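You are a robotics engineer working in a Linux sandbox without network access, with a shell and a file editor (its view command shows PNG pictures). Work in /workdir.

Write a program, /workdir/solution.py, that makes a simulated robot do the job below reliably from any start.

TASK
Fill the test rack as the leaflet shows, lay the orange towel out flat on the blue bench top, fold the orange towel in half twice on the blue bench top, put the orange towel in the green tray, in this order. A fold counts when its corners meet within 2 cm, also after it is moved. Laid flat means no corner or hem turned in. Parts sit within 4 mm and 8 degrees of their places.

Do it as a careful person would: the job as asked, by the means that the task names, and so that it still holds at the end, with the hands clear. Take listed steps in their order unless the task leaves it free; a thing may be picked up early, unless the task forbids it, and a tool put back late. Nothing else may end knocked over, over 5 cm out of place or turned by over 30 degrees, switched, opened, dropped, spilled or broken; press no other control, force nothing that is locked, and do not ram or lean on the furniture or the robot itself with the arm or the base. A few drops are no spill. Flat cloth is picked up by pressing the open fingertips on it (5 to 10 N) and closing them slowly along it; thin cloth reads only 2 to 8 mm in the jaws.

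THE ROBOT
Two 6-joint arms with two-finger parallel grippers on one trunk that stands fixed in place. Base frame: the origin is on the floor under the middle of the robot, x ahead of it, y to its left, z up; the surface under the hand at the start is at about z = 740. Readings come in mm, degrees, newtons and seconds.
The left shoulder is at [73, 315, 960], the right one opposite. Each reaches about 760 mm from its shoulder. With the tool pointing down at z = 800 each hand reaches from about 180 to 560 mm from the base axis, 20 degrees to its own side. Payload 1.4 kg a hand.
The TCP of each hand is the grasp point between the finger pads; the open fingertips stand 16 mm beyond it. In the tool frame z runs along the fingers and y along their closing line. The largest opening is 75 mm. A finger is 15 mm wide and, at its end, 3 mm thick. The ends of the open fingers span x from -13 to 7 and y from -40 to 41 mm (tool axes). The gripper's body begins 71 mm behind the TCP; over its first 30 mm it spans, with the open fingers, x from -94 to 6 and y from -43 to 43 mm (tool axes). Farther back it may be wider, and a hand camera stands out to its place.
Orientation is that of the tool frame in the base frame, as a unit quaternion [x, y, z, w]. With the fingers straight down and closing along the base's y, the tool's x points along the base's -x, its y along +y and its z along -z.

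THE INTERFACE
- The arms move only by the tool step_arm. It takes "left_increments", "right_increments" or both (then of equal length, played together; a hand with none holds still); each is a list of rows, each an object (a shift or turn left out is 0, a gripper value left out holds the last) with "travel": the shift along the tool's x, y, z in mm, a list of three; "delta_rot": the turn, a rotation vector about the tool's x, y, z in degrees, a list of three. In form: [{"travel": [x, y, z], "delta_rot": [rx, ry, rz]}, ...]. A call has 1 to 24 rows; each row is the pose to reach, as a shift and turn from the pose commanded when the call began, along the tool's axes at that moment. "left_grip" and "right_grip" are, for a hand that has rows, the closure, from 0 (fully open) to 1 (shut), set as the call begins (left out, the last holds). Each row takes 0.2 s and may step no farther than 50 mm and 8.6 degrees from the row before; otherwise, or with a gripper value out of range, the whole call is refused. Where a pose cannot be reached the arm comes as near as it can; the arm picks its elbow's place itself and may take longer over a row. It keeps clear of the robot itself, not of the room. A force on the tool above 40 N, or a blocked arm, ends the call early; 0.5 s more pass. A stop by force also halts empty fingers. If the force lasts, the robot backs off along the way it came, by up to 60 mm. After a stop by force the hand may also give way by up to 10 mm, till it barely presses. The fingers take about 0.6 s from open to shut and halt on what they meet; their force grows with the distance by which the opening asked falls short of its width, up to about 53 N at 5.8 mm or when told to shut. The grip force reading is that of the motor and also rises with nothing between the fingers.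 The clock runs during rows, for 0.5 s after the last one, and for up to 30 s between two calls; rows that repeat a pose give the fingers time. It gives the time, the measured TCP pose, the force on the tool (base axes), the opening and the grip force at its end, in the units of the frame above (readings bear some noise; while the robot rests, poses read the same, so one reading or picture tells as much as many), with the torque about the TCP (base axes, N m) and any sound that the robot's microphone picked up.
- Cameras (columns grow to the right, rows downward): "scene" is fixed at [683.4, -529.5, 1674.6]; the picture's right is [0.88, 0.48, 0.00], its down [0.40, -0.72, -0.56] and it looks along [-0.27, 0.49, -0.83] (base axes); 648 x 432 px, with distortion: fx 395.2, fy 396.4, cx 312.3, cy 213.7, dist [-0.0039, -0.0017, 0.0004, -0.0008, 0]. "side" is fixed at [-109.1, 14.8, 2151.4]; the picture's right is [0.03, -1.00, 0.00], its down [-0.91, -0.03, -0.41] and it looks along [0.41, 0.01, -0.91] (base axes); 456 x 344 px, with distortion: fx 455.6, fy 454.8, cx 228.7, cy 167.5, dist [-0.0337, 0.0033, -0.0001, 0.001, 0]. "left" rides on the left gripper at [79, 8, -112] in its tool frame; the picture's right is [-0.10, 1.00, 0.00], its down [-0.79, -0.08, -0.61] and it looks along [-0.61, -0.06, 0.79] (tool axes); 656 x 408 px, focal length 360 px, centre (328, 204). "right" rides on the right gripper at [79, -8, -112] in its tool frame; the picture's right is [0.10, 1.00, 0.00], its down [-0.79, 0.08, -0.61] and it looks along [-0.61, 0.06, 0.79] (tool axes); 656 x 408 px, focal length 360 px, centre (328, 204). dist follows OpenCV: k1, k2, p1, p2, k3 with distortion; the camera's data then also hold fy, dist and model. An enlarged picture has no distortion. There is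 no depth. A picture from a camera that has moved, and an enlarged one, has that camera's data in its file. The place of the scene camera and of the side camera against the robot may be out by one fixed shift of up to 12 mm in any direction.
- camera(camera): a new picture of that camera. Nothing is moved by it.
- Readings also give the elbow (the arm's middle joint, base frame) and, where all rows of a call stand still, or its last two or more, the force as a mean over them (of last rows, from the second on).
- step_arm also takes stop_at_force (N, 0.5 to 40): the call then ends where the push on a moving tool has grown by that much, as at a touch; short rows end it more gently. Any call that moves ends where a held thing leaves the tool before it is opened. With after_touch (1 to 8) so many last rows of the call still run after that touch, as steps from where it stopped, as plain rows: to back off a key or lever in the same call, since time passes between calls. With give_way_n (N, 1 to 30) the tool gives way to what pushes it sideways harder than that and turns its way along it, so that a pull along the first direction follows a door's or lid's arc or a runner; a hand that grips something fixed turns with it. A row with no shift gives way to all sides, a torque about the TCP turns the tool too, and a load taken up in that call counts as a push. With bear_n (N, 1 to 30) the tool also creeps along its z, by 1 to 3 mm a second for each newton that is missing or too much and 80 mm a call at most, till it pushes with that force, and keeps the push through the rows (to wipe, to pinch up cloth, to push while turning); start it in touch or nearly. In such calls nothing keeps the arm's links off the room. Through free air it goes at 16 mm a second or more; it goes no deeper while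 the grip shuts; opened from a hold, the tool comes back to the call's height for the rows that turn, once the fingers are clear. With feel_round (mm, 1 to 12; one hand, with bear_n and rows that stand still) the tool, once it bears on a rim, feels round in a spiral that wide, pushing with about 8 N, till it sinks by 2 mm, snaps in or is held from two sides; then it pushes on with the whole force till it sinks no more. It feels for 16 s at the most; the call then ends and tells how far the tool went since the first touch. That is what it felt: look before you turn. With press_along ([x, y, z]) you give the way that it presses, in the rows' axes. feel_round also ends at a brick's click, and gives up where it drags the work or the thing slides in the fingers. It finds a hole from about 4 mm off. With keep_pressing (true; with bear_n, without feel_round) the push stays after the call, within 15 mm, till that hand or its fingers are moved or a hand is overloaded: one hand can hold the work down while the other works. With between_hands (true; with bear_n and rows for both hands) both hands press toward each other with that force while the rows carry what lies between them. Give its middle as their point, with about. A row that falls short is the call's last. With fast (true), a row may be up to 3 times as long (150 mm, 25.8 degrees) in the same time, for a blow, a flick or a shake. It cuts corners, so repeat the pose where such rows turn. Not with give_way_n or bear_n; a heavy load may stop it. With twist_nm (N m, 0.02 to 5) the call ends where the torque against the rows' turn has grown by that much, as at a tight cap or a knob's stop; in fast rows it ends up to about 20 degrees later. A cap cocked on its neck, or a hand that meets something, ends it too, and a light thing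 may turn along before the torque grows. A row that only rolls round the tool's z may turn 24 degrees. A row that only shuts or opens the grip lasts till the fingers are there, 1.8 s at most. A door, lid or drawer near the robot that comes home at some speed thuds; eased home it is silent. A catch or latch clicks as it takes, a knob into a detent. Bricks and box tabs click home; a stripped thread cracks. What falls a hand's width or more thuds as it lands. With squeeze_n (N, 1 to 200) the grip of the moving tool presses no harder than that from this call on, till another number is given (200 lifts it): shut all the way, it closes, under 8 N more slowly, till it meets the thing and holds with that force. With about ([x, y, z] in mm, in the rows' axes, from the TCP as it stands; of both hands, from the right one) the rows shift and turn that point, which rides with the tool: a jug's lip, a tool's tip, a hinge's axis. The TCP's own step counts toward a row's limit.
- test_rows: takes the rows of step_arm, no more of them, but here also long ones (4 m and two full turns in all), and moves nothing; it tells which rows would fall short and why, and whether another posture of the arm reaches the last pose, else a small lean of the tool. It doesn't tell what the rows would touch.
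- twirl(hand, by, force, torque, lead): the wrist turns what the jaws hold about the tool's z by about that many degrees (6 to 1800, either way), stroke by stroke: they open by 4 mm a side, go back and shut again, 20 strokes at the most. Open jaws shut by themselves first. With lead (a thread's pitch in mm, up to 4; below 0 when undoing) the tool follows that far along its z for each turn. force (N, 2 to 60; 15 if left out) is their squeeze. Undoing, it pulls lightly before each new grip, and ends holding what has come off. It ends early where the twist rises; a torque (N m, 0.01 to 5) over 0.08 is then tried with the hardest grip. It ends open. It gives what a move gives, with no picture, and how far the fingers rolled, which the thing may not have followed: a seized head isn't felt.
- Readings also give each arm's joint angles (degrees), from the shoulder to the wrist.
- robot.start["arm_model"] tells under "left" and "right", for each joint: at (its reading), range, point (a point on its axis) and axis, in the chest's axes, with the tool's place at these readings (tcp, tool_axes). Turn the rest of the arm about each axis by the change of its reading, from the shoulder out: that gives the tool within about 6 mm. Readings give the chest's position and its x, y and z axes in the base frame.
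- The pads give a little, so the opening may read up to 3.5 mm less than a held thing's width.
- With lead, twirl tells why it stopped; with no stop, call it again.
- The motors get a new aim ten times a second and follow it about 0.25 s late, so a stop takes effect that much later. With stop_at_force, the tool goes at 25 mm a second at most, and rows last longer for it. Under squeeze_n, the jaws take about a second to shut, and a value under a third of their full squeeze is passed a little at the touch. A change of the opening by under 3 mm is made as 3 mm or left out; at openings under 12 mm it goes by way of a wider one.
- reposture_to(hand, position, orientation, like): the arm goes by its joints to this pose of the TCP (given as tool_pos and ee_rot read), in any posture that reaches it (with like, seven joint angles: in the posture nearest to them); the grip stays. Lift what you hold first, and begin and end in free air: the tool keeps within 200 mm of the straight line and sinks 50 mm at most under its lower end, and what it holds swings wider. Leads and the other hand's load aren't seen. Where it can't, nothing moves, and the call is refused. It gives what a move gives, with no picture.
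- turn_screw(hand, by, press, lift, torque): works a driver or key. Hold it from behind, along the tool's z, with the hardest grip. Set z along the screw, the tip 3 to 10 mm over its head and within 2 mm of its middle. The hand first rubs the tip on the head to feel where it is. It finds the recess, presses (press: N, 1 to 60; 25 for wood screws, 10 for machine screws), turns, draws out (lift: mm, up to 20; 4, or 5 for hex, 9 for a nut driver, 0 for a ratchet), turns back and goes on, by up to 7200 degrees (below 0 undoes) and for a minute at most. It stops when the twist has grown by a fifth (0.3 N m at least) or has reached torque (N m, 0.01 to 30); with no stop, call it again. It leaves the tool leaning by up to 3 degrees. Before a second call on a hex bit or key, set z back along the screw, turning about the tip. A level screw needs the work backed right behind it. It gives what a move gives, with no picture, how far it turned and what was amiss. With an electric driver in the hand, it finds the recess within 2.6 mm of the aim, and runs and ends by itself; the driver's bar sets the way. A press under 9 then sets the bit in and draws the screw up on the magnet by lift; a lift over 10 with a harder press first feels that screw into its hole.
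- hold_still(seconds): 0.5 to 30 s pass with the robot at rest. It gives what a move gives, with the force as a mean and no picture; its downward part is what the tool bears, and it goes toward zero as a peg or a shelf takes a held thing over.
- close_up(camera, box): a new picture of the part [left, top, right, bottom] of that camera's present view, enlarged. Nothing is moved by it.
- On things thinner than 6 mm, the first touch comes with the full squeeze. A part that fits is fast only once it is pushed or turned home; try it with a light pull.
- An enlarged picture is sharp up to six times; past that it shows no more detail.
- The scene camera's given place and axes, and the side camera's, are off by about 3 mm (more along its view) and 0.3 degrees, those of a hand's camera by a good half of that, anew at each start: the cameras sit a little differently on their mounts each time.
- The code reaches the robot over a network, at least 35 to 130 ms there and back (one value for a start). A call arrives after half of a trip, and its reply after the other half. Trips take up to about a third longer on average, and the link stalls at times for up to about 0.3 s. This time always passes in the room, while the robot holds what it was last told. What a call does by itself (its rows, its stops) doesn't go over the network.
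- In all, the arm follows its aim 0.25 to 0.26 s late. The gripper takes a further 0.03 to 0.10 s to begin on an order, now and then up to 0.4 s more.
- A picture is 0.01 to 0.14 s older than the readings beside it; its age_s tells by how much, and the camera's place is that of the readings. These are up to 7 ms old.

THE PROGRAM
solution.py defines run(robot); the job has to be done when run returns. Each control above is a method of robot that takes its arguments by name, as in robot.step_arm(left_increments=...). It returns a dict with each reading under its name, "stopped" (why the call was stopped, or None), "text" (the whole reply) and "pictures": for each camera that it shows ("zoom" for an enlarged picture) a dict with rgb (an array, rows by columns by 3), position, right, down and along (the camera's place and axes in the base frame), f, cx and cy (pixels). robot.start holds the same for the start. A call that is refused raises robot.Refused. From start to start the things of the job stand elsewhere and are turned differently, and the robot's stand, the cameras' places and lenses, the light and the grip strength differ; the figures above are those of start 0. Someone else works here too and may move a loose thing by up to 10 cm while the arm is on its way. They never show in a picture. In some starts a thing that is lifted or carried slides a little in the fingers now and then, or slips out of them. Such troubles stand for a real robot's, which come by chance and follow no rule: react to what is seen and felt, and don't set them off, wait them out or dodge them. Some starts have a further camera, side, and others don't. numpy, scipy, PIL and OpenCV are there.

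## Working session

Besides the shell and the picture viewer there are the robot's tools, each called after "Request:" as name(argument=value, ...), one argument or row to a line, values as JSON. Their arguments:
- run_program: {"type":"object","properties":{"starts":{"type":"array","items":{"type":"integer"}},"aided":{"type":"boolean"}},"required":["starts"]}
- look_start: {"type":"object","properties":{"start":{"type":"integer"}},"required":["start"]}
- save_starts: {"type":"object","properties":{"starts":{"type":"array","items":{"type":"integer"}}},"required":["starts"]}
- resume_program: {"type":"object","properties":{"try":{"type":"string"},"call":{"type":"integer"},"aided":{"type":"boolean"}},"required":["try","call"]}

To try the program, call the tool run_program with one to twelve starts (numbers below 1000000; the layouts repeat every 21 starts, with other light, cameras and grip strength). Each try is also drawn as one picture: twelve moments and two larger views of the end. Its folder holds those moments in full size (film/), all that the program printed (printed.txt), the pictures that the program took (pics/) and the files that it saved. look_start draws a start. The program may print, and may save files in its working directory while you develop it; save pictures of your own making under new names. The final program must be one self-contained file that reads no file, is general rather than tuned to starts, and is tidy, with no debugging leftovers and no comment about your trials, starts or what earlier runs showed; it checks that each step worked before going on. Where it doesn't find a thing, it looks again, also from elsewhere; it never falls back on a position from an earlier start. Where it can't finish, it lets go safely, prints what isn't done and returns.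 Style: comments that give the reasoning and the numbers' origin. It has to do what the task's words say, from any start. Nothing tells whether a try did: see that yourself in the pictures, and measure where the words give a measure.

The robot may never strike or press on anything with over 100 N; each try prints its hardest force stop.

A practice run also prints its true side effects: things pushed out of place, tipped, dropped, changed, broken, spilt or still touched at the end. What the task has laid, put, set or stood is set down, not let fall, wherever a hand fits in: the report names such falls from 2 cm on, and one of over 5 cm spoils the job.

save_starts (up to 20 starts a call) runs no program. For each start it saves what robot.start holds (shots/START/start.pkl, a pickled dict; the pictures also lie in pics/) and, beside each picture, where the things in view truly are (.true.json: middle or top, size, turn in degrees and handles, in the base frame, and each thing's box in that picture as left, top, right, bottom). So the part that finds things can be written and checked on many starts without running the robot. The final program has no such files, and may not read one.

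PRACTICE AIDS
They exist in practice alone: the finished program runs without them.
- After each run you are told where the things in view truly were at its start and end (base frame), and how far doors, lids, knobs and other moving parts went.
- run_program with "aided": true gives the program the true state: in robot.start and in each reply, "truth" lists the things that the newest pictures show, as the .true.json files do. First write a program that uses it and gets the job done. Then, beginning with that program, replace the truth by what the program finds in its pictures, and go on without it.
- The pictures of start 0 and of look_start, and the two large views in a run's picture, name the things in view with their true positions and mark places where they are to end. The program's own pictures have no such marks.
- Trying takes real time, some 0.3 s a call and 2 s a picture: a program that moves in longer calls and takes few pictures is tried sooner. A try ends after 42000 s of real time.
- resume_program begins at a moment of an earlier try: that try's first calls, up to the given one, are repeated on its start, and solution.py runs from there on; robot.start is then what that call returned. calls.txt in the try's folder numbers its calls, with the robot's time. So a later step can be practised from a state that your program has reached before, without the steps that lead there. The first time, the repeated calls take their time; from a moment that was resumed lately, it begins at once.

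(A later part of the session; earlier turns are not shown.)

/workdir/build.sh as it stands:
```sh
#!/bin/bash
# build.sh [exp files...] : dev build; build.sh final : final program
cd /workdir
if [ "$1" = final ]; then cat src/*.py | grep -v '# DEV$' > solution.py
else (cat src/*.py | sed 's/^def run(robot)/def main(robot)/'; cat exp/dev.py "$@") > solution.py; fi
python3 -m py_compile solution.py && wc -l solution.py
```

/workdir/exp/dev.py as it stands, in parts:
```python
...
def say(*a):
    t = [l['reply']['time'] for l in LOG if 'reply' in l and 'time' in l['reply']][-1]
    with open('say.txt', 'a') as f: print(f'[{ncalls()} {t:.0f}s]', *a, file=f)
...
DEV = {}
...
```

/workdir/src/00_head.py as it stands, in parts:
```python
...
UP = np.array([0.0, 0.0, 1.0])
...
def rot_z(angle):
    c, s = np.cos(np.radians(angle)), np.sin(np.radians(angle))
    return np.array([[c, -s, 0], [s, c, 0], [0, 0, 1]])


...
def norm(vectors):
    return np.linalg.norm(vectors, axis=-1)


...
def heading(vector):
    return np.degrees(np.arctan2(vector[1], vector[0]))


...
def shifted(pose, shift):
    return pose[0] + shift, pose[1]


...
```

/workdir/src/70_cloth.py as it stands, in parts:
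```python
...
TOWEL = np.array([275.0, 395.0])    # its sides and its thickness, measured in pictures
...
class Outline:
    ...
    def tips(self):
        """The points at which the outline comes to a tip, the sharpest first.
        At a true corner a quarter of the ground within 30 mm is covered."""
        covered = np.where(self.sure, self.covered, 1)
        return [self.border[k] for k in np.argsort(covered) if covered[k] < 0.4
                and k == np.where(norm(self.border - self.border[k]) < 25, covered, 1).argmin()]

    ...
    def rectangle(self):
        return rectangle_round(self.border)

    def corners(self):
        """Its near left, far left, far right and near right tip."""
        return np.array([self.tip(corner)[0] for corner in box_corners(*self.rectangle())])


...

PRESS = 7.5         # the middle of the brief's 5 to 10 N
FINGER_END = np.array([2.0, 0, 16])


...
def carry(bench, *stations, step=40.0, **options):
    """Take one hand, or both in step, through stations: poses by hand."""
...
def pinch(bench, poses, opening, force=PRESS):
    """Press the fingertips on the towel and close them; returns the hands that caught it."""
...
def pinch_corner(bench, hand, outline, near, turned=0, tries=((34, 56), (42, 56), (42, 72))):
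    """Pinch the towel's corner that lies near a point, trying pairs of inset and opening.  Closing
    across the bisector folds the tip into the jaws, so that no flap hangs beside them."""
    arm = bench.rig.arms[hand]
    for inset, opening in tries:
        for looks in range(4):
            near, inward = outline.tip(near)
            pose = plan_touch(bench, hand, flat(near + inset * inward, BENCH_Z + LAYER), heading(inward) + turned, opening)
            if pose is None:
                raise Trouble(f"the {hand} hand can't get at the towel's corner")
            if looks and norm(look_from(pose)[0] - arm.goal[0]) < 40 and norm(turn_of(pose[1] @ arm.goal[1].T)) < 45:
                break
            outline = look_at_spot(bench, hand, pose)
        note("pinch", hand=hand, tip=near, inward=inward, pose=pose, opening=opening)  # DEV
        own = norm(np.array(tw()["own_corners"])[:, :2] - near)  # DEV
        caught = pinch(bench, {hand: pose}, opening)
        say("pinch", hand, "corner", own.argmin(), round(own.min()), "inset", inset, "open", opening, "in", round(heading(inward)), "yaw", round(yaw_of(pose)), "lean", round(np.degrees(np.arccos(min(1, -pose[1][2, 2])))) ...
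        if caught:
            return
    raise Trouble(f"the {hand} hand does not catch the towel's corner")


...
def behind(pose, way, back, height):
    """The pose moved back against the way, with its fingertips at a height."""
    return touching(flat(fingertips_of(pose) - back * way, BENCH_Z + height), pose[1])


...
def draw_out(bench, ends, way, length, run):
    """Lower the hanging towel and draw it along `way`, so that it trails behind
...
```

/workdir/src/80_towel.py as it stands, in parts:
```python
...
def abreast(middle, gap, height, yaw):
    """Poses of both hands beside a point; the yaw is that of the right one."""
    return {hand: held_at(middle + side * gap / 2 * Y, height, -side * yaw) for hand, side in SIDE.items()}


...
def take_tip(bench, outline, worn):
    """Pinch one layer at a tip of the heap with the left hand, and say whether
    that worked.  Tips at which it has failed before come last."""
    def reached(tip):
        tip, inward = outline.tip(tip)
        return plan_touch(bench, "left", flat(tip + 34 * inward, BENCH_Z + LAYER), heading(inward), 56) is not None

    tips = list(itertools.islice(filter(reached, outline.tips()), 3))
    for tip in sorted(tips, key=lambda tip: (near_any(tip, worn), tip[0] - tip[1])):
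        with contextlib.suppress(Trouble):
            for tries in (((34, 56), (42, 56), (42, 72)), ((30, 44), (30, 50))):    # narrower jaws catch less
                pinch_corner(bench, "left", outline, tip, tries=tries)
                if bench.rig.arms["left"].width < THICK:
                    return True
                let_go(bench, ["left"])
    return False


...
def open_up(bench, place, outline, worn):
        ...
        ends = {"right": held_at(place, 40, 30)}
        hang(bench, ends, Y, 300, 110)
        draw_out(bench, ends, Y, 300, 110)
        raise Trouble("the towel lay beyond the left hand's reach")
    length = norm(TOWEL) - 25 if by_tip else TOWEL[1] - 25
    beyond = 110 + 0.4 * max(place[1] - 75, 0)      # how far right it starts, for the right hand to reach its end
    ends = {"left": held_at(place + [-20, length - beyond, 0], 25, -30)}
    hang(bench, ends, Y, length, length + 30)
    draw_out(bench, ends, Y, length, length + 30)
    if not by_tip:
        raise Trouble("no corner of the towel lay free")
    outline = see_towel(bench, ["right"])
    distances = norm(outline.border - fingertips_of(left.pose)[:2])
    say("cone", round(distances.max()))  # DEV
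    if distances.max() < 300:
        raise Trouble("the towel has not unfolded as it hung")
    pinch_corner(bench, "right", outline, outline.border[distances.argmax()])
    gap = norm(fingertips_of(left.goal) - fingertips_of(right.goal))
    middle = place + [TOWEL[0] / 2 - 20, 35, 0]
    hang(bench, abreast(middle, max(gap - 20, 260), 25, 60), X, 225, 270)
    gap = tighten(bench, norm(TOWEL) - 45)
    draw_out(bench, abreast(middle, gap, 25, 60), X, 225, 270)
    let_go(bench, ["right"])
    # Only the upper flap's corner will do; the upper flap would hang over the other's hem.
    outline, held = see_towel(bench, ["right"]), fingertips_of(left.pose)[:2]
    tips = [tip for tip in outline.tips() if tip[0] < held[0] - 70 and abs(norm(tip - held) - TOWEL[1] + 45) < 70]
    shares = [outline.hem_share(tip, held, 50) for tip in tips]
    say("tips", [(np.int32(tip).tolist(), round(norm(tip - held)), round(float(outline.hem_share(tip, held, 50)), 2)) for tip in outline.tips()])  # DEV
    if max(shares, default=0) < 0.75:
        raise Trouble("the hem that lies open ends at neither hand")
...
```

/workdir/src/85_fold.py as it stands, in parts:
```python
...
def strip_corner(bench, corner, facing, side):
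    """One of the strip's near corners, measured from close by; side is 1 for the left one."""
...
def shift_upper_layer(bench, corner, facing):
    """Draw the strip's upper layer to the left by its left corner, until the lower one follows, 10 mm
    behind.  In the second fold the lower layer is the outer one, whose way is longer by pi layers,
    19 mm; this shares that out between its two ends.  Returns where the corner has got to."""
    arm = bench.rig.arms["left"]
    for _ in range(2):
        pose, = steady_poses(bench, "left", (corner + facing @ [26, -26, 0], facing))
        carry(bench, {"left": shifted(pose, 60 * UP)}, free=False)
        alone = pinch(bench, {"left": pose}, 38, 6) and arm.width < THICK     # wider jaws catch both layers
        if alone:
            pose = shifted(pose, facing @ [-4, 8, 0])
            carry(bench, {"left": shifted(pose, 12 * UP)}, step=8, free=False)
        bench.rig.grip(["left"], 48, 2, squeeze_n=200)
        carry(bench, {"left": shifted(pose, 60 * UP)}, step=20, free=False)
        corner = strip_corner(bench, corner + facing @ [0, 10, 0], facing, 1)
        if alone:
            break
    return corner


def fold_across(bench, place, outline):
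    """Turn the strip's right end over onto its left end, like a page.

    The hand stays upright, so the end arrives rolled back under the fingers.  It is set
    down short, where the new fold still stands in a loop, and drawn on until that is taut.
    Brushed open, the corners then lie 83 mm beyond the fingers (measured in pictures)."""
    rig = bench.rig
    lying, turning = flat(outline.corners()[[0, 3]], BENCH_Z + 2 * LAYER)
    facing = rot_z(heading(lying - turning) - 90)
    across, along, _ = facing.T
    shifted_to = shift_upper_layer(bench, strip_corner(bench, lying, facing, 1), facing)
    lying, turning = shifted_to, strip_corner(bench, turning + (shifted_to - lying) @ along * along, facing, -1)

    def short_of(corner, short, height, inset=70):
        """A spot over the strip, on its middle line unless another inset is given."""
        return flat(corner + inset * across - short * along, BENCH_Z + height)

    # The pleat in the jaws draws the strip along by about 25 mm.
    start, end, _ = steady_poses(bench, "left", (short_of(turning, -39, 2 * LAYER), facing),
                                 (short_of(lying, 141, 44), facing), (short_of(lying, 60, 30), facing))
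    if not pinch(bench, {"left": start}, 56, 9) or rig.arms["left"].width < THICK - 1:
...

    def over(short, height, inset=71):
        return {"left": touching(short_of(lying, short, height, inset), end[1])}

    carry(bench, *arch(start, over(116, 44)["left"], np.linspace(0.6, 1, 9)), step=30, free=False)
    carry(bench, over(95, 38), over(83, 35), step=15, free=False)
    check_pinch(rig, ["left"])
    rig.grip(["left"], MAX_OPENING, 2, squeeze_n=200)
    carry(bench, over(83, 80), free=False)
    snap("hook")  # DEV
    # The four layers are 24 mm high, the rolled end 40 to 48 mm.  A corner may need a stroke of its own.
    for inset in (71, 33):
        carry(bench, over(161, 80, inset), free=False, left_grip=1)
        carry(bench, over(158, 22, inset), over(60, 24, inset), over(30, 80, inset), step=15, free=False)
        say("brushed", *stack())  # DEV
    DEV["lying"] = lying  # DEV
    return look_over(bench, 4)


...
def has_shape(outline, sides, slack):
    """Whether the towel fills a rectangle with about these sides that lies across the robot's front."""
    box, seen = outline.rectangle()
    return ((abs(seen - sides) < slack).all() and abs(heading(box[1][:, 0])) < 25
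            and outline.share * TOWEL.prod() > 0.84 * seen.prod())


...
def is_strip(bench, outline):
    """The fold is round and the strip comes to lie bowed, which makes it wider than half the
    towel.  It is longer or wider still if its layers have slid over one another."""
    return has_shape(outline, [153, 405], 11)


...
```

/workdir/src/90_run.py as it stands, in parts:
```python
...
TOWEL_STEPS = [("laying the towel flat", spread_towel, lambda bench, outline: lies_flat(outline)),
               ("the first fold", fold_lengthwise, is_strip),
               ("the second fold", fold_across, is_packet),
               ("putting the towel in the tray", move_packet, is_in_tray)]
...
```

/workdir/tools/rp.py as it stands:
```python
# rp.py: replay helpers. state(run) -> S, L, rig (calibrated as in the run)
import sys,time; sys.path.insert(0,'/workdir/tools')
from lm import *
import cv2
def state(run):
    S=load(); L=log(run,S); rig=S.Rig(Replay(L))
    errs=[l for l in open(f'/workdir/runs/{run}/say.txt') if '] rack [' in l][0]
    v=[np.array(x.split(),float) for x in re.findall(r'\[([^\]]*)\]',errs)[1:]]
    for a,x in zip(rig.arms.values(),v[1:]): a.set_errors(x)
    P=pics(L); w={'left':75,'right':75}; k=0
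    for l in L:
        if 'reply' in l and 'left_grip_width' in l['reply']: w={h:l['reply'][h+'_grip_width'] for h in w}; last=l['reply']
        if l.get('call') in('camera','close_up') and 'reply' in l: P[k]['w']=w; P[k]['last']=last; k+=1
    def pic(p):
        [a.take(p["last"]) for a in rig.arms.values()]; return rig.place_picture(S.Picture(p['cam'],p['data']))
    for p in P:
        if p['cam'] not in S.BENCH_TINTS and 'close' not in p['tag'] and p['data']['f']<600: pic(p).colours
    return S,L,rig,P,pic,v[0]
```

View /workdir/v/p.png

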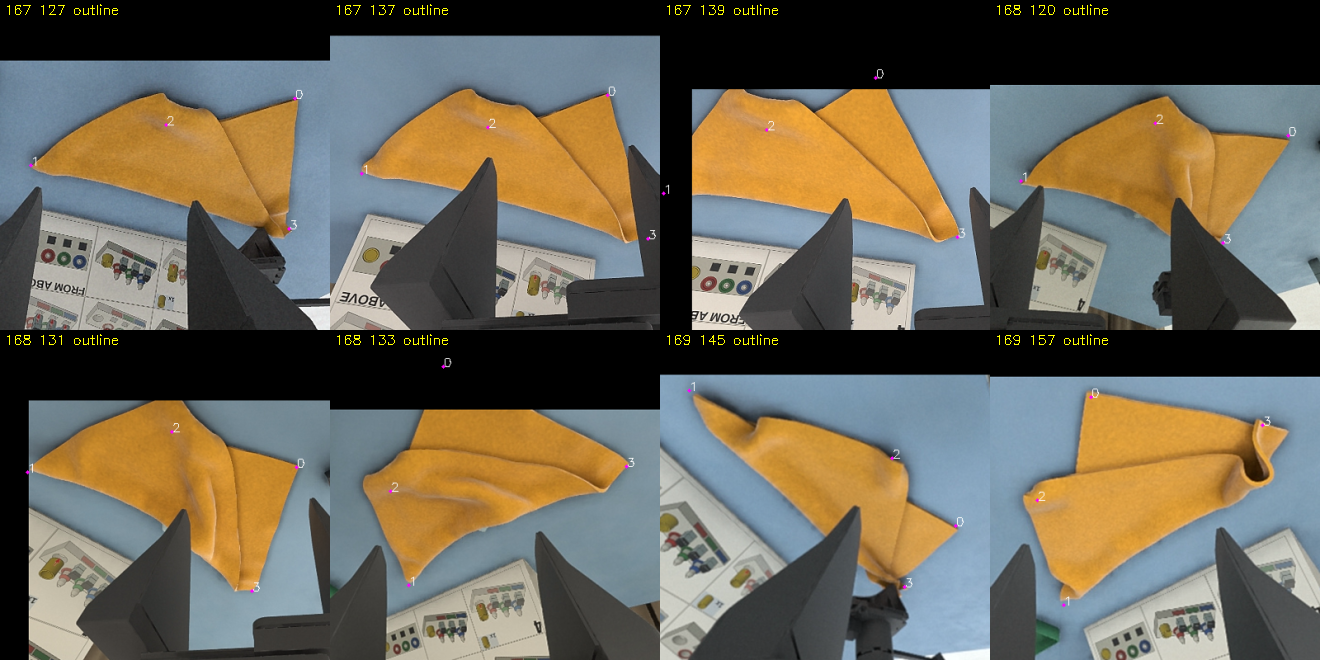

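```bash
cd /workdir; cat > tools/m1.py <<'E'
# diagonal stage: flap corners at hang and laid, with outcome
import re,glob,ast,sys,numpy as np
for d in sorted(sum((glob.glob(f'/workdir/runs/{r}_start*') for r in sys.argv[1:]),[])):
    L=open(d+'/say.txt').read().splitlines(); st={}
    for i,l in enumerate(L):
        m=re.search(r'snap (\S+) (\[\[.*\]\])',l)
        if m: st[m[1]]=np.array(ast.literal_eval(m[2]))
        m=re.search(r'pinch (left|right) corner (\d) (\d+)',l)
        if m: st[m[1]]=int(m[2]),int(m[3])
        m=re.search(r'tighten (\d+) (\d+)',l)
        if m: st['gap']=m[2]
        if '] tips [(' in l:
            bad=i+1<len(L) and 'neither' in L[i+1]
            h,e=st['hang'],st['laid']; up=np.argsort(-h[:,2])[:2]; l_,r_=up[np.argsort(-h[up,1])]
            if (l_-r_)%2: print(d[-12:-9],d[-3:],'BAD' if bad else 'ok ','not diagonal',st['left'],st['right']); continue
            A=l_^1; B=3-l_; o=(h[l_]+h[r_])/2; o[2]=740; q=(e[l_]+e[r_])/2; q[2]=740
            print(d[-12:-9],d[-3:],'BAD' if bad else 'ok ','gap',st['gap'],'top',h[l_,2]-740,h[r_,2]-740,'hang A',np.int32(h[A]-o),'B',np.int32(h[B]-o),' laid A',np.int32(e[A]-q),'B',np.int32(e[B]-q))
E
python3 tools/m1.py 051 045 041 | sort -k3,3 | cut -c1-140
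```

```text
041 139 BAD gap 348 top 261 265 hang A [   3 -175  232] B [  3 183 255]  laid A [  -1 -170   21] B [  6 179  31]
041 140 BAD not diagonal (0, 1) (1, 32)
041 141 BAD gap 451 top 215 270 hang A [ -3 -83  54] B [ -3  76 100]  laid A [-169  -85    3] B [-129   72    3]
041 144 BAD gap 422 top 228 272 hang A [-10 -63  88] B [10 57 61]  laid A [-153  -61   10] B [-172   63    3]
041 144 BAD not diagonal (3, 37) (1, 25)
041 145 BAD gap 373 top 278 232 hang A [ -6 -52  41] B [-19  78 110]  laid A [-188  -65    4] B [-137   79    5]
041 146 BAD gap 439 top 268 281 hang A [  8 -72  71] B [ -9  35 132]  laid A [-158  -73   12] B [-101   31   25]
041 148 BAD gap 384 top 217 244 hang A [  28 -113   98] B [ 12 110 100]  laid A [ -79 -117    3] B [-96 128  10]
045 150 BAD gap 337 top 210 164 hang A [ -20 -101   74] B [-20  62  82]  laid A [-144  -99    3] B [-140   90    3]
045 151 BAD gap 408 top 224 263 hang A [ 16 -55  81] B [26 68 51]  laid A [-167  -64    3] B [-183   72    3]
045 151 BAD not diagonal (0, 113) (2, 61)
045 153 BAD gap 389 top 229 274 hang A [ 21 -56  42] B [-18 163 135]  laid A [-172  -57    3] B [-102  150    3]
045 153 BAD gap 417 top 217 274 hang A [ 23 -50  84] B [24 73 54]  laid A [-107  -61    3] B [-175   70    3]
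045 154 BAD gap 433 top 266 298 hang A [  1 -88 110] B [12 67 93]  laid A [-115  -86    3] B [-125   76    7]
045 154 BAD gap 441 top 274 259 hang A [ 22 -77  66] B [ 3 82 70]  laid A [-142  -77    3] B [-159   86    5]
045 155 BAD not diagonal (1, 84) (0, 20)
045 156 BAD not diagonal (2, 4) (0, 45)
045 158 BAD gap 397 top 227 257 hang A [ 16 -77 110] B [39 74 49]  laid A [-126  -84    3] B [-167   80    3]
045 158 BAD gap 436 top 248 262 hang A [ 25 -68  81] B [-1 47 83]  laid A [-132  -73    9] B [-123   47    3]
045 160 BAD gap 362 top 247 263 hang A [   2 -176  232] B [  2 182 235]  laid A [  -4 -171   17] B [  8 179  12]
045 161 BAD not diagonal (0, 73) (2, 235)
045 161 BAD not diagonal (2, 232) (2, 211)
045 161 BAD not diagonal (3, 226) (2, 141)
045 161 BAD not diagonal (3, 33) (2, 157)
051 167 BAD gap 411 top 229 268 hang A [ 22 -57  78] B [20 72 58]  laid A [-88 -59   3] B [-182   65    3]
051 168 BAD gap 422 top 227 269 hang A [ 22 -44  87] B [20 82 58]  laid A [-73 -42   3] B [-169   89    3]
051 169 BAD gap 392 top 219 242 hang A [ 16 -42  98] B [52 82 49]  laid A [-91 -48   3] B [-139   89    3]
051 173 BAD gap 356 top 275 255 hang A [  20 -188  221] B [80 84 82]  laid A [  -9 -199    8] B [-33  73   3]
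051 173 BAD not diagonal (3, 113) (2, 6)
041 138 ok  gap 385 top 257 235 hang A [ -17 -142  155] B [  0 112  62]  laid A [ -94 -144    3] B [-169  102    3]
041 138 ok  gap 413 top 253 273 hang A [ 14 -62  74] B [26 74 55]  laid A [-152  -67   11] B [-175   71    3]
041 139 ok  gap 378 top 231 252 hang A [ 30 -90 102] B [45 73 49]  laid A [-113  -98    3] B [-143   81    3]
041 140 ok  gap 353 top 228 234 hang A [ -4 -93 112] B [32 87 40]  laid A [-138 -100    3] B [-193   69    3]
041 142 ok  gap 431 top 239 255 hang A [ 20 -51  80] B [ 6 77 49]  laid A [-95 -55   3] B [-176   73    3]
041 142 ok  gap 445 top 270 230 hang A [ 30 -87 106] B [18 86 71]  laid A [-80 -87   3] B [-152   92    3]
041 143 ok  gap 387 top 228 238 hang A [ -14 -110  129] B [ 6 62 45]  laid A [-142 -110    3] B [-217   62    3]
041 143 ok  gap 443 top 255 271 hang A [  6 -59  82] B [12 63 51]  laid A [-161  -68    3] B [-191   54    3]
041 144 ok  gap 445 top 273 275 hang A [  21 -102  112] B [-8 72 61]  laid A [-101 -106    3] B [-161   81    4]
041 146 ok  gap 350 top 223 240 hang A [ -56 -134  150] B [ 7 62 29]  laid A [-129 -133    3] B [-215   50    3]
041 146 ok  gap 398 top 275 242 hang A [   9 -124  134] B [10 81 50]  laid A [-100 -131    3] B [-172   77    3]
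041 146 ok  not diagonal (0, 3) (1, 5)
041 147 ok  gap 402 top 196 270 hang A [  0 -47  81] B [31 79 53]  laid A [-148  -57    3] B [-159   81    3]
041 147 ok  gap 415 top 261 283 hang A [-16 -39  80] B [ 3 85 76]  laid A [-169  -43    8] B [-160   88   10]
041 148 ok  gap 425 top 270 251 hang A [ 15 -68  76] B [ 7 89 83]  laid A [-132  -76    8] B [-131   87    3]
041 149 ok  gap 399 top 250 230 hang A [  7 -46  66] B [ 62 148 119]  laid A [-159  -51    9] B [-32 149   3]
045 150 ok  gap 424 top 222 273 hang A [ -2 -52  93] B [23 72 59]  laid A [-159  -60    3] B [-180   69    3]
045 151 ok  gap 377 top 273 242 hang A [ -57 -136  158] B [ 43 103  46]  laid A [-112 -139    3] B [-165  113    3]
045 152 ok  gap 338 top 253 222 hang A [  15 -148  121] B [ 15 144 192]  laid A [-101 -167    6] B [ -8 142   3]
045 152 ok  gap 455 top 268 270 hang A [  1 -78  67] B [-7 73 72]  laid A [-174  -80    3] B [-159   75    5]
045 153 ok  gap 385 top 274 229 hang A [  10 -159  129] B [28 75 52]  laid A [ -72 -155    3] B [-153   68    7]
045 154 ok  gap 415 top 244 275 hang A [  6 -27  96] B [-3 92 52]  laid A [-129  -37    7] B [-170   94    3]
045 155 ok  gap 411 top 240 268 hang A [ 30 -65  81] B [13 64 46]  laid A [-89 -69   3] B [-189   51    3]
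045 155 ok  gap 434 top 267 281 hang A [  11 -102  113] B [30 57 91]  laid A [-109 -103    3] B [-108   60   15]
045 156 ok  gap 411 top 200 272 hang A [ 15 -52  78] B [25 72 54]  laid A [-163  -57    3] B [-176   70    3]
045 157 ok  gap 383 top 254 177 hang A [ -30 -108  140] B [ 23 102  44]  laid A [ -83 -131    8] B [-162   83    3]
045 157 ok  gap 446 top 231 242 hang A [ 12 -56  96] B [17 81 63]  laid A [-127  -52    3] B [-149   95    3]
045 159 ok  gap 373 top 258 236 hang A [  15 -149  139] B [ 35 160 230]  laid A [-112 -141    3] B [ 26 158   4]
045 159 ok  not diagonal (2, 3) (0, 100)
045 159 ok  not diagonal (2, 4) (0, 42)
045 160 ok  gap 402 top 246 256 hang A [ 20 -51  67] B [40 76 49]  laid A [-159  -56    3] B [-161   71    3]
045 160 ok  gap 423 top 230 261 hang A [ -16 -137  115] B [ 2 86 69]  laid A [-116 -138    3] B [-141   86    8]
051 162 ok  gap 381 top 220 261 hang A [ 26 -80 117] B [41 61 41]  laid A [-114  -84    3] B [-172   62    3]
051 163 ok  gap 428 top 244 270 hang A [  1 -68  94] B [14 61 57]  laid A [-154  -68    3] B [-177   73    3]
051 164 ok  gap 375 top 227 221 hang A [ -2 -90 115] B [ 9 58 46]  laid A [-139  -96    3] B [-197   51    3]
051 165 ok  gap 418 top 226 269 hang A [  0 -63  81] B [-10  57  43]  laid A [-163  -63    3] B [-188   64    3]
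051 166 ok  gap 372 top 241 217 hang A [-27 -53 132] B [ 66 143  53]  laid A [-110  -47    3] B [-63 137   3]
051 166 ok  gap 395 top 239 236 hang A [ 19 -16  94] B [50 94 41]  laid A [-150  -26    3] B [-169  102    3]
051 167 ok  gap 417 top 270 250 hang A [   9 -129  110] B [31 61 65]  laid A [-114 -135    3] B [-156   57    3]
051 167 ok  not diagonal (3, 2) (2, 19)
051 168 ok  gap 420 top 271 220 hang A [ 29 -91 120] B [25 80 78]  laid A [-98 -87   3] B [-130   99   19]
051 168 ok  gap 448 top 270 284 hang A [ 15 -77  65] B [17 79 77]  laid A [-168  -82    3] B [-142   75   19]
051 169 ok  gap 406 top 291 245 hang A [  -5 -103  108] B [16 87 96]  laid A [-167  -87    3] B [-106   95    4]
051 170 ok  gap 427 top 221 234 hang A [ 25 -57  97] B [32 87 37]  laid A [-139  -66    3] B [-192   82    3]
051 170 ok  not diagonal (0, 7) (1, 38)
051 171 ok  gap 408 top 245 248 hang A [-11 -66 106] B [24 87 53]  laid A [-147  -71    3] B [-189   87    3]
051 172 ok  gap 400 top 213 276 hang A [ 21 -57  82] B [34 67 51]  laid A [-170  -63    3] B [-189   75    3]
```

```bash
cd /workdir; cat > tools/m2.py <<'E'
# cone stage
import re,glob,ast,sys,numpy as np
for d in sorted(sum((glob.glob(f'/workdir/runs/{r}_start*') for r in sys.argv[1:]),[])):
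    L=open(d+'/say.txt').read().splitlines(); st={}; n=0
    for i,l in enumerate(L):
        m=re.search(r'snap (\S+) (\[\[.*\]\])',l)
        if m: st[m[1]]=np.array(ast.literal_eval(m[2]))
        m=re.search(r'pinch (left|right) corner (\d) (\d+).* w (\S+)',l)
        if m: st[m[1]]=int(m[2]),int(m[3]),m[4]
        if '] cone ' in l:
            n+=1; h,e=st['hang'],st['laid']; k=h[:,2].argmax(); D=k^2
            nx=[x for x in L[i+1:i+14] if re.search('pinch right|TROUBLE',x)][:1]
            r=re.search(r'corner (\d) (\d+).* w (\S+)',nx[0]) if nx else None
            print(d[-12:-9],d[-3:],n,'L',st['left'][1:],'z',(h[[k,k^1,3-k,D],2]-740).tolist(),'tipdy',h[D,1]-h[k,1],'laid',int(np.linalg.norm((e[D]-e[k])[:2])),'z',e[D,2]-740,'cone',l.split()[-1],'R',(int(r[1])==D,int(r[2]),r[3]) if r else '-')
E
python3 tools/m2.py 051 045 041 | sed "s/[',]//g" | cut -c1-110
```

```text
041 138 1 L (32 4.2) z [427 174 259 87] tipdy -102 laid 412 z 4 cone 383 R (np.True_ 6 3.5)
041 138 2 L (11 4.2) z [472 149 235 35] tipdy 55 laid 376 z 3 cone 388 R (np.True_ 88 7.7)
041 139 1 L (34 4.0) z [425 238 313 168] tipdy -64 laid 354 z 4 cone 352 R (np.True_ 33 7.0)
041 139 2 L (3 5.6) z [467 126 458 140] tipdy -19 laid 312 z 3 cone 351 R (np.False_ 6 6.0)
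041 140 1 L (31 4.0) z [423 241 271 139] tipdy -117 laid 370 z 4 cone 327 R (np.True_ 63 7.0)
041 140 2 L (1 4.4) z [467 180 299 226] tipdy -94 laid 331 z 11 cone 345 R (np.False_ 32 4.5)
041 141 1 L (3 3.5) z [438 136 297 84] tipdy 81 laid 397 z 10 cone 358 R (np.True_ 12 4.3)
041 142 1 L (33 3.8) z [430 186 234 69] tipdy -58 laid 423 z 4 cone 375 R (np.True_ 4 3.4)
041 142 2 L (2 3.8) z [6 3 3 3] tipdy -360 laid 469 z 3 cone 418 R (np.False_ 28 3.8)
041 143 1 L (40 6.2) z [432 220 254 108] tipdy -57 laid 400 z 5 cone 365 R (np.True_ 45 7.6)
041 143 2 L (1 4.3) z [448 214 255 76] tipdy -49 laid 434 z 5 cone 407 R (np.True_ 3 3.2)
041 144 1 L (37 4.6) z [436 212 274 122] tipdy -88 laid 409 z 3 cone 382 R (np.True_ 5 3.5)
041 144 2 L (2 4.4) z [466 177 286 180] tipdy -114 laid 322 z 34 cone 322 R -
041 144 3 L (50 4.0) z [452 204 289 109] tipdy 45 laid 295 z 3 cone 289 R -
041 144 4 L (37 3.8) z [494 153 302 73] tipdy 5 laid 320 z 4 cone 350 R (np.True_ 25 3.8)
041 144 5 L (2 4.6) z [472 186 285 86] tipdy -61 laid 409 z 3 cone 389 R (np.True_ 7 4.4)
041 145 1 L (4 4.2) z [462 147 329 85] tipdy 19 laid 385 z 11 cone 373 R (np.True_ 40 56.3)
041 145 2 L (1 4.8) z [448 429 281 333] tipdy -11 laid 240 z 5 cone 210 R -
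041 146 1 L (45 4.1) z [422 208 247 102] tipdy -95 laid 367 z 3 cone 353 R (np.True_ 17 8.5)
041 146 2 L (3 4.4) z [470 176 299 191] tipdy -79 laid 324 z 9 cone 325 R (np.False_ 5 4.8)
041 146 3 L (87 4.1) z [393 277 225 141] tipdy -43 laid 320 z 3 cone 283 R -
041 146 4 L (4 4.4) z [450 141 292 66] tipdy 1 laid 408 z 3 cone 390 R (np.True_ 6 4.4)
041 146 5 L (1 4.4) z [470 188 240 76] tipdy -67 laid 374 z 4 cone 378 R (np.True_ 64 7.8)
041 147 1 L (29 4.8) z [440 222 271 124] tipdy -56 laid 325 z 5 cone 373 R (np.True_ 1 3.5)
041 147 2 L (32 5.8) z [482 226 296 124] tipdy 5 laid 363 z 3 cone 367 R (np.True_ 4 5.5)
041 148 1 L (0 3.1) z [333 263 241 196] tipdy 72 laid 210 z 3 cone 249 R -
041 148 2 L (67 4.7) z [439 202 357 152] tipdy 35 laid 285 z 3 cone 323 R (np.True_ 43 7.8)
041 148 3 L (2 3.5) z [441 146 264 56] tipdy -68 laid 422 z 10 cone 405 R (np.True_ 4 56.2)
041 149 1 L (18 4.8) z [470 120 384 89] tipdy 10 laid 345 z 3 cone 377 R (np.True_ 10 4.1)
045 150 1 L (33 3.8) z [424 213 262 126] tipdy -82 laid 406 z 5 cone 357 R (np.True_ 10 3.4)
045 150 2 L (6 3.2) z [435 186 323 170] tipdy 105 laid 327 z 21 cone 311 R (np.True_ 38 3.2)
045 151 1 L (31 3.7) z [422 214 267 120] tipdy -63 laid 398 z 4 cone 359 R (np.True_ 5 3.6)
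045 151 2 L (1 4.2) z [460 175 306 320] tipdy -69 laid 340 z 3 cone 356 R (np.True_ 83 7.3)
045 151 3 L (113 3.7) z [407 88 366 83] tipdy 40 laid 369 z 22 cone 326 R (np.False_ 61 5.3)
045 152 1 L (33 5.2) z [432 300 426 248] tipdy 32 laid 362 z 3 cone 315 R (np.True_ 45 5.5)
045 152 2 L (4 4.0) z [462 159 276 68] tipdy -76 laid 441 z 9 cone 428 R (np.True_ 3 3.3)
045 153 1 L (31 4.1) z [415 222 268 125] tipdy -72 laid 392 z 4 cone 345 R (np.True_ 6 3.3)
045 153 2 L (0 4.4) z [458 173 293 229] tipdy -53 laid 271 z 8 cone 319 R (np.True_ 97 6.3)
045 153 3 L (107 3.7) z [400 89 315 55] tipdy -21 laid 296 z 3 cone 366 R (np.True_ 5 4.4)
045 154 1 L (35 6.4) z [465 241 285 139] tipdy -55 laid 352 z 4 cone 346 R (np.True_ 3 3.1)
045 154 2 L (0 4.2) z [458 172 310 94] tipdy -26 laid 401 z 6 cone 387 R (np.True_ 3 4.2)
045 154 3 L (4 6.4) z [447 215 328 123] tipdy -97 laid 380 z 19 cone 350 R (np.True_ 33 8.4)
045 155 1 L (38 3.5) z [418 162 229 57] tipdy -114 laid 435 z 4 cone 384 R (np.True_ 7 3.5)
045 155 2 L (84 5.5) z [471 158 287 81] tipdy 53 laid 254 z 7 cone 325 R (np.False_ 20 6.2)
045 155 3 L (3 4.4) z [446 183 431 139] tipdy -54 laid 370 z 9 cone 339 R (np.True_ 13 6.0)
045 156 1 L (32 3.4) z [414 205 254 107] tipdy -96 laid 386 z 4 cone 363 R (np.True_ 4 3.4)
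045 156 2 L (4 3.6) z [442 121 330 75] tipdy -44 laid 367 z 7 cone 329 R (np.True_ 45 8.1)
045 157 1 L (31 5.5) z [481 204 264 109] tipdy -85 laid 402 z 4 cone 380 R (np.True_ 7 3.7)
045 157 2 L (1 4.8) z [457 154 245 57] tipdy -65 laid 385 z 12 cone 380 R (np.True_ 5 2.2)
045 158 1 L (43 5.5) z [453 229 266 123] tipdy -55 laid 375 z 4 cone 375 R (np.True_ 34 5.8)
045 158 2 L (101 6.2) z [352 323 255 206] tipdy -22 laid 200 z 13 cone 242 R -
045 158 3 L (5 4.3) z [459 144 266 52] tipdy 15 laid 393 z 3 cone 389 R (np.True_ 11 5.8)
045 159 1 L (4 5.5) z [476 129 327 61] tipdy 72 laid 297 z 4 cone 352 R (np.True_ 42 9.4)
045 159 2 L (3 6.0) z [454 152 451 207] tipdy 15 laid 227 z 3 cone 337 R (np.False_ 100 5.5)
045 159 3 L (2 4.7) z [477 154 453 223] tipdy 30 laid 179 z 3 cone 330 R (np.False_ 78 7.3)
045 160 1 L (35 4.7) z [448 212 259 111] tipdy -30 laid 430 z 3 cone 378 R (np.True_ 3 4.2)
045 160 2 L (5 5.7) z [469 139 462 151] tipdy -61 laid 316 z 3 cone 357 R (np.False_ 8 6.0)
045 160 3 L (2 6.0) z [456 149 427 152] tipdy -19 laid 377 z 3 cone 402 R (np.True_ 22 8.6)
045 161 1 L (33 4.2) z [35 3 4 3] tipdy 136 laid 136 z 3 cone 330 R (np.False_ 157 4.0)
045 161 2 L (232 4.2) z [35 3 4 3] tipdy 136 laid 136 z 3 cone 328 R (np.False_ 211 10.4)
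045 161 3 L (73 6.4) z [35 3 4 3] tipdy 136 laid 136 z 3 cone 348 R (np.False_ 235 6.2)
045 161 4 L (240 4.2) z [35 3 4 3] tipdy 136 laid 136 z 3 cone 185 R -
045 161 5 L (226 5.2) z [35 3 4 3] tipdy 136 laid 136 z 3 cone 308 R (np.False_ 141 4.2)
045 161 6 L (81 4.0) z [35 3 4 3] tipdy 136 laid 136 z 3 cone 287 R -
051 162 1 L (35 3.9) z [435 199 244 87] tipdy -13 laid 392 z 4 cone 362 R (np.True_ 32 9.4)
051 163 1 L (31 3.6) z [459 185 249 77] tipdy -112 laid 439 z 6 cone 383 R (np.True_ 3 3.6)
051 163 2 L (4 6.2) z [474 377 452 467] tipdy -19 laid 94 z 47 cone 161 R -
051 163 3 L (53 4.6) z [479 414 432 364] tipdy -27 laid 183 z 3 cone 192 R -
051 164 1 L (43 3.8) z [429 212 253 95] tipdy -23 laid 391 z 4 cone 360 R (np.True_ 38 5.8)
051 164 2 L (128 5.1) z [547 234 395 170] tipdy -7 laid 113 z 8 cone 209 R -
051 165 1 L (42 4.0) z [432 201 252 102] tipdy -70 laid 394 z 5 cone 374 R (np.True_ 6 3.3)
051 165 2 L (139 5.0) z [384 237 362 243] tipdy -56 laid 180 z 3 cone 165 R -
051 166 1 L (43 6.0) z [448 198 288 121] tipdy -80 laid 368 z 4 cone 373 R (np.True_ 8 3.4)
051 166 2 L (3 4.8) z [489 175 296 90] tipdy 29 laid 307 z 9 cone 349 R (np.True_ 50 4.6)
051 167 1 L (36 3.6) z [428 182 251 81] tipdy -103 laid 420 z 4 cone 389 R (np.True_ 6 3.4)
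051 167 2 L (2 4.4) z [474 178 301 194] tipdy -76 laid 309 z 33 cone 331 R (np.True_ 50 6.6)
051 167 3 L (2 4.2) z [463 150 295 60] tipdy 71 laid 316 z 7 cone 319 R (np.False_ 19 9.5)
051 168 1 L (38 4.8) z [432 191 236 68] tipdy -84 laid 394 z 4 cone 391 R (np.True_ 2 3.2)
051 168 2 L (0 4.4) z [458 166 279 78] tipdy -22 laid 365 z 7 cone 363 R (np.True_ 6 5.1)
051 168 3 L (4 4.6) z [457 195 290 95] tipdy -32 laid 377 z 3 cone 372 R (np.True_ 52 4.6)
051 169 1 L (45 5.3) z [456 178 293 102] tipdy -40 laid 392 z 7 cone 355 R (np.True_ 8 55.9)
051 169 2 L (3 3.8) z [456 176 301 227] tipdy -86 laid 291 z 17 cone 295 R -
051 169 3 L (4 6.1) z [446 229 349 207] tipdy -120 laid 346 z 9 cone 303 R (np.True_ 13 3.8)
051 169 4 L (5 4.6) z [456 276 393 228] tipdy -77 laid 288 z 3 cone 301 R -
051 170 1 L (36 4.0) z [427 220 249 101] tipdy -88 laid 419 z 4 cone 362 R (np.True_ 8 4.0)
051 170 2 L (4 5.8) z [451 182 369 138] tipdy 58 laid 241 z 3 cone 292 R -
051 170 3 L (7 4.7) z [519 227 457 195] tipdy -68 laid 274 z 3 cone 317 R (np.True_ 38 6.8)
051 171 1 L (33 4.5) z [428 229 272 136] tipdy -109 laid 372 z 5 cone 334 R (np.True_ 4 3.6)
051 171 2 L (2 4.5) z [451 416 430 362] tipdy 26 laid 156 z 3 cone 205 R -
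051 171 3 L (5 6.4) z [452 153 446 230] tipdy -101 laid 111 z 3 cone 297 R -
051 172 1 L (31 4.0) z [418 219 269 123] tipdy -101 laid 397 z 3 cone 376 R (np.True_ 4 3.2)
051 173 1 L (18 4.8) z [456 100 348 58] tipdy -12 laid 369 z 3 cone 377 R (np.True_ 90 8.5)
051 173 2 L (113 3.3) z [401 105 371 78] tipdy 67 laid 264 z 3 cone 316 R (np.False_ 6 4.1)
```

```bash
cd /workdir; cp -r src src_051; python3 - <<'E'
import re
def sub(f,a,b):
    s=open(f).read(); assert s.count(a)==1,(f,a,s.count(a)); open(f,'w').write(s.replace(a,b))
F='src/85_fold.py'
sub(F,'''        if alone:
            pose = shifted(pose, facing @ [-4, 8, 0])
            carry(bench, {"left": shifted(pose, 12 * UP)}, step=8, free=False)
''','')
sub(F,'''    """Draw the strip's upper layer to the left by its left corner, until the lower one follows, 10 mm
    behind.  In the second fold the lower layer is the outer one, whose way is longer by pi layers,
    19 mm; this shares that out between its two ends.  Returns where the corner has got to."""''',
'''    """Pinch a pleat in the strip's upper layer at its left corner, which draws that layer to the left until the
    lower one follows, 10 mm behind.  In the second fold the lower layer is the outer one, whose way is longer
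    by pi layers, 19 mm; this shares that out between its two ends.  Returns where the corner has got to."""''')
sub(F,'''    across, along, _ = facing.T
    shifted_to = shift_upper_layer(bench, strip_corner(bench, lying, facing, 1), facing)
    lying, turning = shifted_to, strip_corner(bench, turning + (shifted_to - lying) @ along * along, facing, -1)
''','''    lying = shift_upper_layer(bench, strip_corner(bench, lying, facing, 1), facing)
    turning = strip_corner(bench, turning + facing @ [-5, 12, 0], facing, -1)
    facing = rot_z(heading(lying - turning) - 90)       # drawn by a corner, the strip has turned a little
    across, along, _ = facing.T
''')
sub(F,'''    def over(short, height, inset=71):''','''    def over(short, height, inset=66):      # further out than it was taken: the lower layer's corner lies further in''')
sub(F,'for inset in (71, 33):','for inset in (67, 30):')
sub(F,'has_shape(outline, [153, 405], 11)','has_shape(outline, [153, 404], [11, 10])')
sub(F,'''    box, seen = outline.rectangle()
    return ((abs(seen - sides) < slack).all() and abs(heading(box[1][:, 0])) < 25
            and outline.share * TOWEL.prod() > 0.84 * seen.prod())''','''    box, seen = outline.rectangle()
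    return (abs(seen - sides) < slack).all() and abs(heading(box[1][:, 0])) < 25 and outline.is_rectangle()''')
F='src/70_cloth.py'
sub(F,'''    def corners(self):''','''    def is_rectangle(self):
        return self.share * TOWEL.prod() > 0.84 * self.rectangle()[1].prod()

    def corners(self):''')
sub(F,'''        caught = pinch(bench, {hand: pose}, opening)''','''        caught = pinch(bench, {hand: pose}, opening, LIGHT_PRESS if opening < 44 else PRESS)''')
sub(F,'''PRESS = 7.5         # the middle of the brief's 5 to 10 N
''','''PRESS = 7.5         # the middle of the brief's 5 to 10 N
LIGHT_PRESS = 6     # with narrow jaws, this catches the top layer alone
''')
sub('src/85_fold.py','{"left": pose}, 38, 6)','{"left": pose}, 38, LIGHT_PRESS)')
F='src/80_towel.py'
sub(F,'''    tips = list(itertools.islice(filter(reached, outline.tips()), 3))
''','''    tips = list(itertools.islice(filter(reached, outline.tips()), 3))
    narrow = ((40, 38), (46, 42)) if outline.share < 0.65 and outline.is_rectangle() else ()    # for a folded towel
''')
sub(F,'for tries in (((34, 56), (42, 56), (42, 72)), ((30, 44), (30, 50))):','for tries in (narrow + ((34, 56), (42, 56), (42, 72)), ((30, 44), (30, 50))):')
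sub(F,'''    draw_out(bench, ends, Y, length, length + 30)
''','''    draw_out(bench, ends, Y, 0.9 * length, length + 30)     # its curled tip hangs a tenth short of the full length
''')
sub(F,'draw_out(bench, abreast(middle, gap, 25, 60), X, 225, 270)','draw_out(bench, abreast(middle, gap, 25, 60), X, 185, 270)     # curled, the flaps hang 170 to 210 mm')
E
grep -n "def is_packet" -A3 src/85_fold.py; cat > exp/q3.py <<'E'

CORNERS_MEET = 99
def peek(*a): pass
DEV.update(limit=4900)
def late(): return time.time() - DEV['t0'] > DEV['limit'] + 500 * (DEV.get('done', 0) > 0)
TOWEL_STEPS.pop()
_rs = report_step
def report_step(bench, o, done, place):
    _rs(bench, o, done, place); DEV['done'] = (done + 1) % 3
E
./build.sh exp/t6.py exp/q1.py exp/q3.py; cd tools; timeout 500 python3 c12.py 5 12 2>&1 | tail -8
```

```text
260:def is_packet(bench, outline):
261-    return (has_shape(outline, [151, 211], [10, 14]) and bench.tray_distance(flat(outline.cells)).min() > 20
262-            and corners_meet(bench, outline, "left"))
263-
2714 solution.py
                                          ~~~~~^^^^^^^^^^^^^^^^^
  File "/workdir/tools/rp.py", line 6, in state
    S=load(); L=log(run,S); rig=S.Rig(Replay(L))
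                ~~~^^^^^^^
  File "/workdir/tools/lg.py", line 11, in log
    U.S=S; L=U(open(f'/workdir/runs/{run}/log.pkl','rb')).load()
               ~~~~^^^^^^^^^^^^^^^^^^^^^^^^^^^^^^^^^^^^^
FileNotFoundError: [Errno 2] No such file or directory: '/workdir/runs/009_start5/log.pkl'
```

```bash
cd /workdir/tools; cat c12.py | head -40; ls -d ../runs/009* ; ls ../runs/*/log.pkl | wc -l
```

```text
from rp import *
# kinematic dry run of do_towel with synthetic outlines: c12.py LAYOUTS
from fake import Fake
import traceback,os,u
os.makedirs('/tmp/fake',exist_ok=True)
V=os.environ.get('V')
for s in map(int,sys.argv[1:]):
    os.chdir('/workdir'); S,L,rig,P,pic,r=state(f'009_start{s}'); b=S.Bench(rig); b.rack=(r,S.rot_z(0))
    n=int(re.findall(r'\[(\d+) \d+s\] items',open(f'runs/009_start{s}/say.txt').read())[0]); os.chdir('/tmp/fake')
    for p in P:
        if p['n']<=n and p['data']['f']<600: b.note_furniture(pic(p))
    b.place_leaflet(); tray=(S.flat(r+[185,-20,0]),np.eye(3)); b.tray=(tray,S.TRAY_HALF,10); S.see_tray=lambda b:tray; S.truth=lambda n:0
    place=S.work_place(b); print('==',s,place,tray[0],'leaflet',b.leaflet[0][0])
    b.racked={hole:S.Item(kind,(S.flat(hole,-22),np.eye(3))) for kind,hole in S.STEPS}
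    S.note=lambda *a,**k:None
    o0=S.Outline(b).add(pic([p for p in P if p['cam']=='scene'][0]))
    f=Fake(s,S); rig.robot=f; S.ncalls=lambda:0; S.tw=lambda:dict(own_corners=np.zeros((4,3)),lies_open=0)
    S.stack=S.pairs=lambda:[]; S.corner_gap=lambda p,c:10; S.keep=S.report=S.report_step=lambda *a,**k:None
    for h in S.SIDE: rig.jump(h,S.PARKED[h])
    S.holds_cloth=lambda a:True; cur=[o0.border]; real=S.Outline.add
    class Pic:
        def project(s,p): return np.stack(np.meshgrid(np.arange(p.shape[1]),np.arange(p.shape[0])),-1).astype(float)
        def sees(s,p): return np.ones(p.shape[:2],bool)
    def add(self,_,in_the_open=False):
        m=cv2.fillPoly(np.zeros(S.PLAN.shape[:2],np.float32),[np.int32((np.array(cur[0])[:,:2]-S.PLAN[0,0])[:,::-1]/2)],1); p=Pic(); p.colours=dict(orange=m,bench=1-m,green=0*m); p.smooth=np.ones(m.shape+(3,),np.float32); return real(self,p)
    S.Outline.add=add; rig.look=lambda *a:Pic()
    def show(tag): print('  ',tag,[(np.int32(S.fingertips_of(a.goal)).tolist(),round(np.degrees(np.arccos(min(1,-a.goal[1][2,2])))),round(S.yaw_of(a.goal))) for a in rig.arms.values() if S.norm(a.goal[0]-S.PARKED[a.hand][0])>40],round(S.arms_apart({h:a.goal for h,a in rig.arms.items()})),[round(b.room(h,a.goal,0)) for h,a in rig.arms.items()],round(f.t))
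    def rect(c,a,d,yaw=0): return c[:2]+(np.array([(-1,-1),(1,-1),(1,1),(-1,1)])*[a/2,d/2])@S.rot_z(yaw)[:2,:2].T
    stage=[0]; mode=['']; done=[0]; tr=[0]
    def say(*a):
        w=a[0].split()[0]
        if w=='STEP': w={'lay':'LAY','fir':'FOLD1','sec':'FOLD2','put':'MOVE'}[[k for k in('lay','fir','sec','put') if k in a[1]][0]]
        if w in('FOLD1','FOLD2','MOVE','OPEN','REFINE','SMOOTH'): mode[0]=w; stage[0]=0
        if w in('TROUBLE',) or V and w in('FOLD1','FOLD2','MOVE','OPEN','REFINE','tips','SMOOTH'): print(*a)
        if w=='drag': print('   drag',[(x[0][0],np.int32(x[1]).tolist()) for x in a[1]]); show('')
        if w in ('upright','GAP'): print('  ',*a)
        if w=='TROUBLE':
            tr[0]+=1
            if 'beyond the left' in str(a[1]): done[0]+=1
            else: raise SystemExit
../runs/009_start1
../runs/009_start10
../runs/009_start11
../runs/009_start12
../runs/009_start13
../runs/009_start3
../runs/009_start4
../runs/009_start5
../runs/009_start6
../runs/009_start7
../runs/009_start8
../runs/009_start9
137
```

```bash
cd /workdir; ls runs/009_start5 runs/009_start12; ls runs/*/log.pkl | cut -d/ -f2 | cut -c1-3 | uniq -c | tr '\n' ' '; df -h . | tail -1; ls shots | wc -l
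```

```text
runs/009_start12:
calls.txt
film.png
printed.txt
say.txt
solution.py

runs/009_start5:
calls.txt
film.png
printed.txt
say.txt
solution.py
      1 004       4 005       8 006       1 007       1 009       7 010       3 011      12 015      12 016      12 017       1 018       1 019       1 020       1 021       1 022       1 023       1 024       1 025       1 026       1 027       1 028       1 029       1 030       1 031       1 032       1 033      11 034       1 035       1 036       1 037       1 038       1 039       1 040      12 041       1 042       1 043       1 044      12 045       1 046       1 048       1 049       1 050      12 051 /dev/vda        252G  5.5G   76G   7% /
40
```

```bash
cd /workdir; ls runs/009*/log.pkl; s=$(ls runs/009*/log.pkl | sed -E 's/.*start([0-9]+).*/\1/'); cd tools; timeout 500 python3 c12.py $s 2>&1 | tail -8 | cut -c1-170
```

```text
runs/009_start13/log.pkl
    [([257, 420, 724], 10, 21), ([258, 26, 701], 0, 67)] 216 [-8, -29] 165
Done after 180 s: laying the towel flat.
   laid [([415, 403, 760], 0, -90), ([415, 47, 760], 0, 90)] 118 [30, 30] 215
Done after 235 s: the first fold.
   GAP left -45 0 10
The folded towel's corners lie 10 mm apart.
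Done after 328 s: the second fold.
  DONE 328
```

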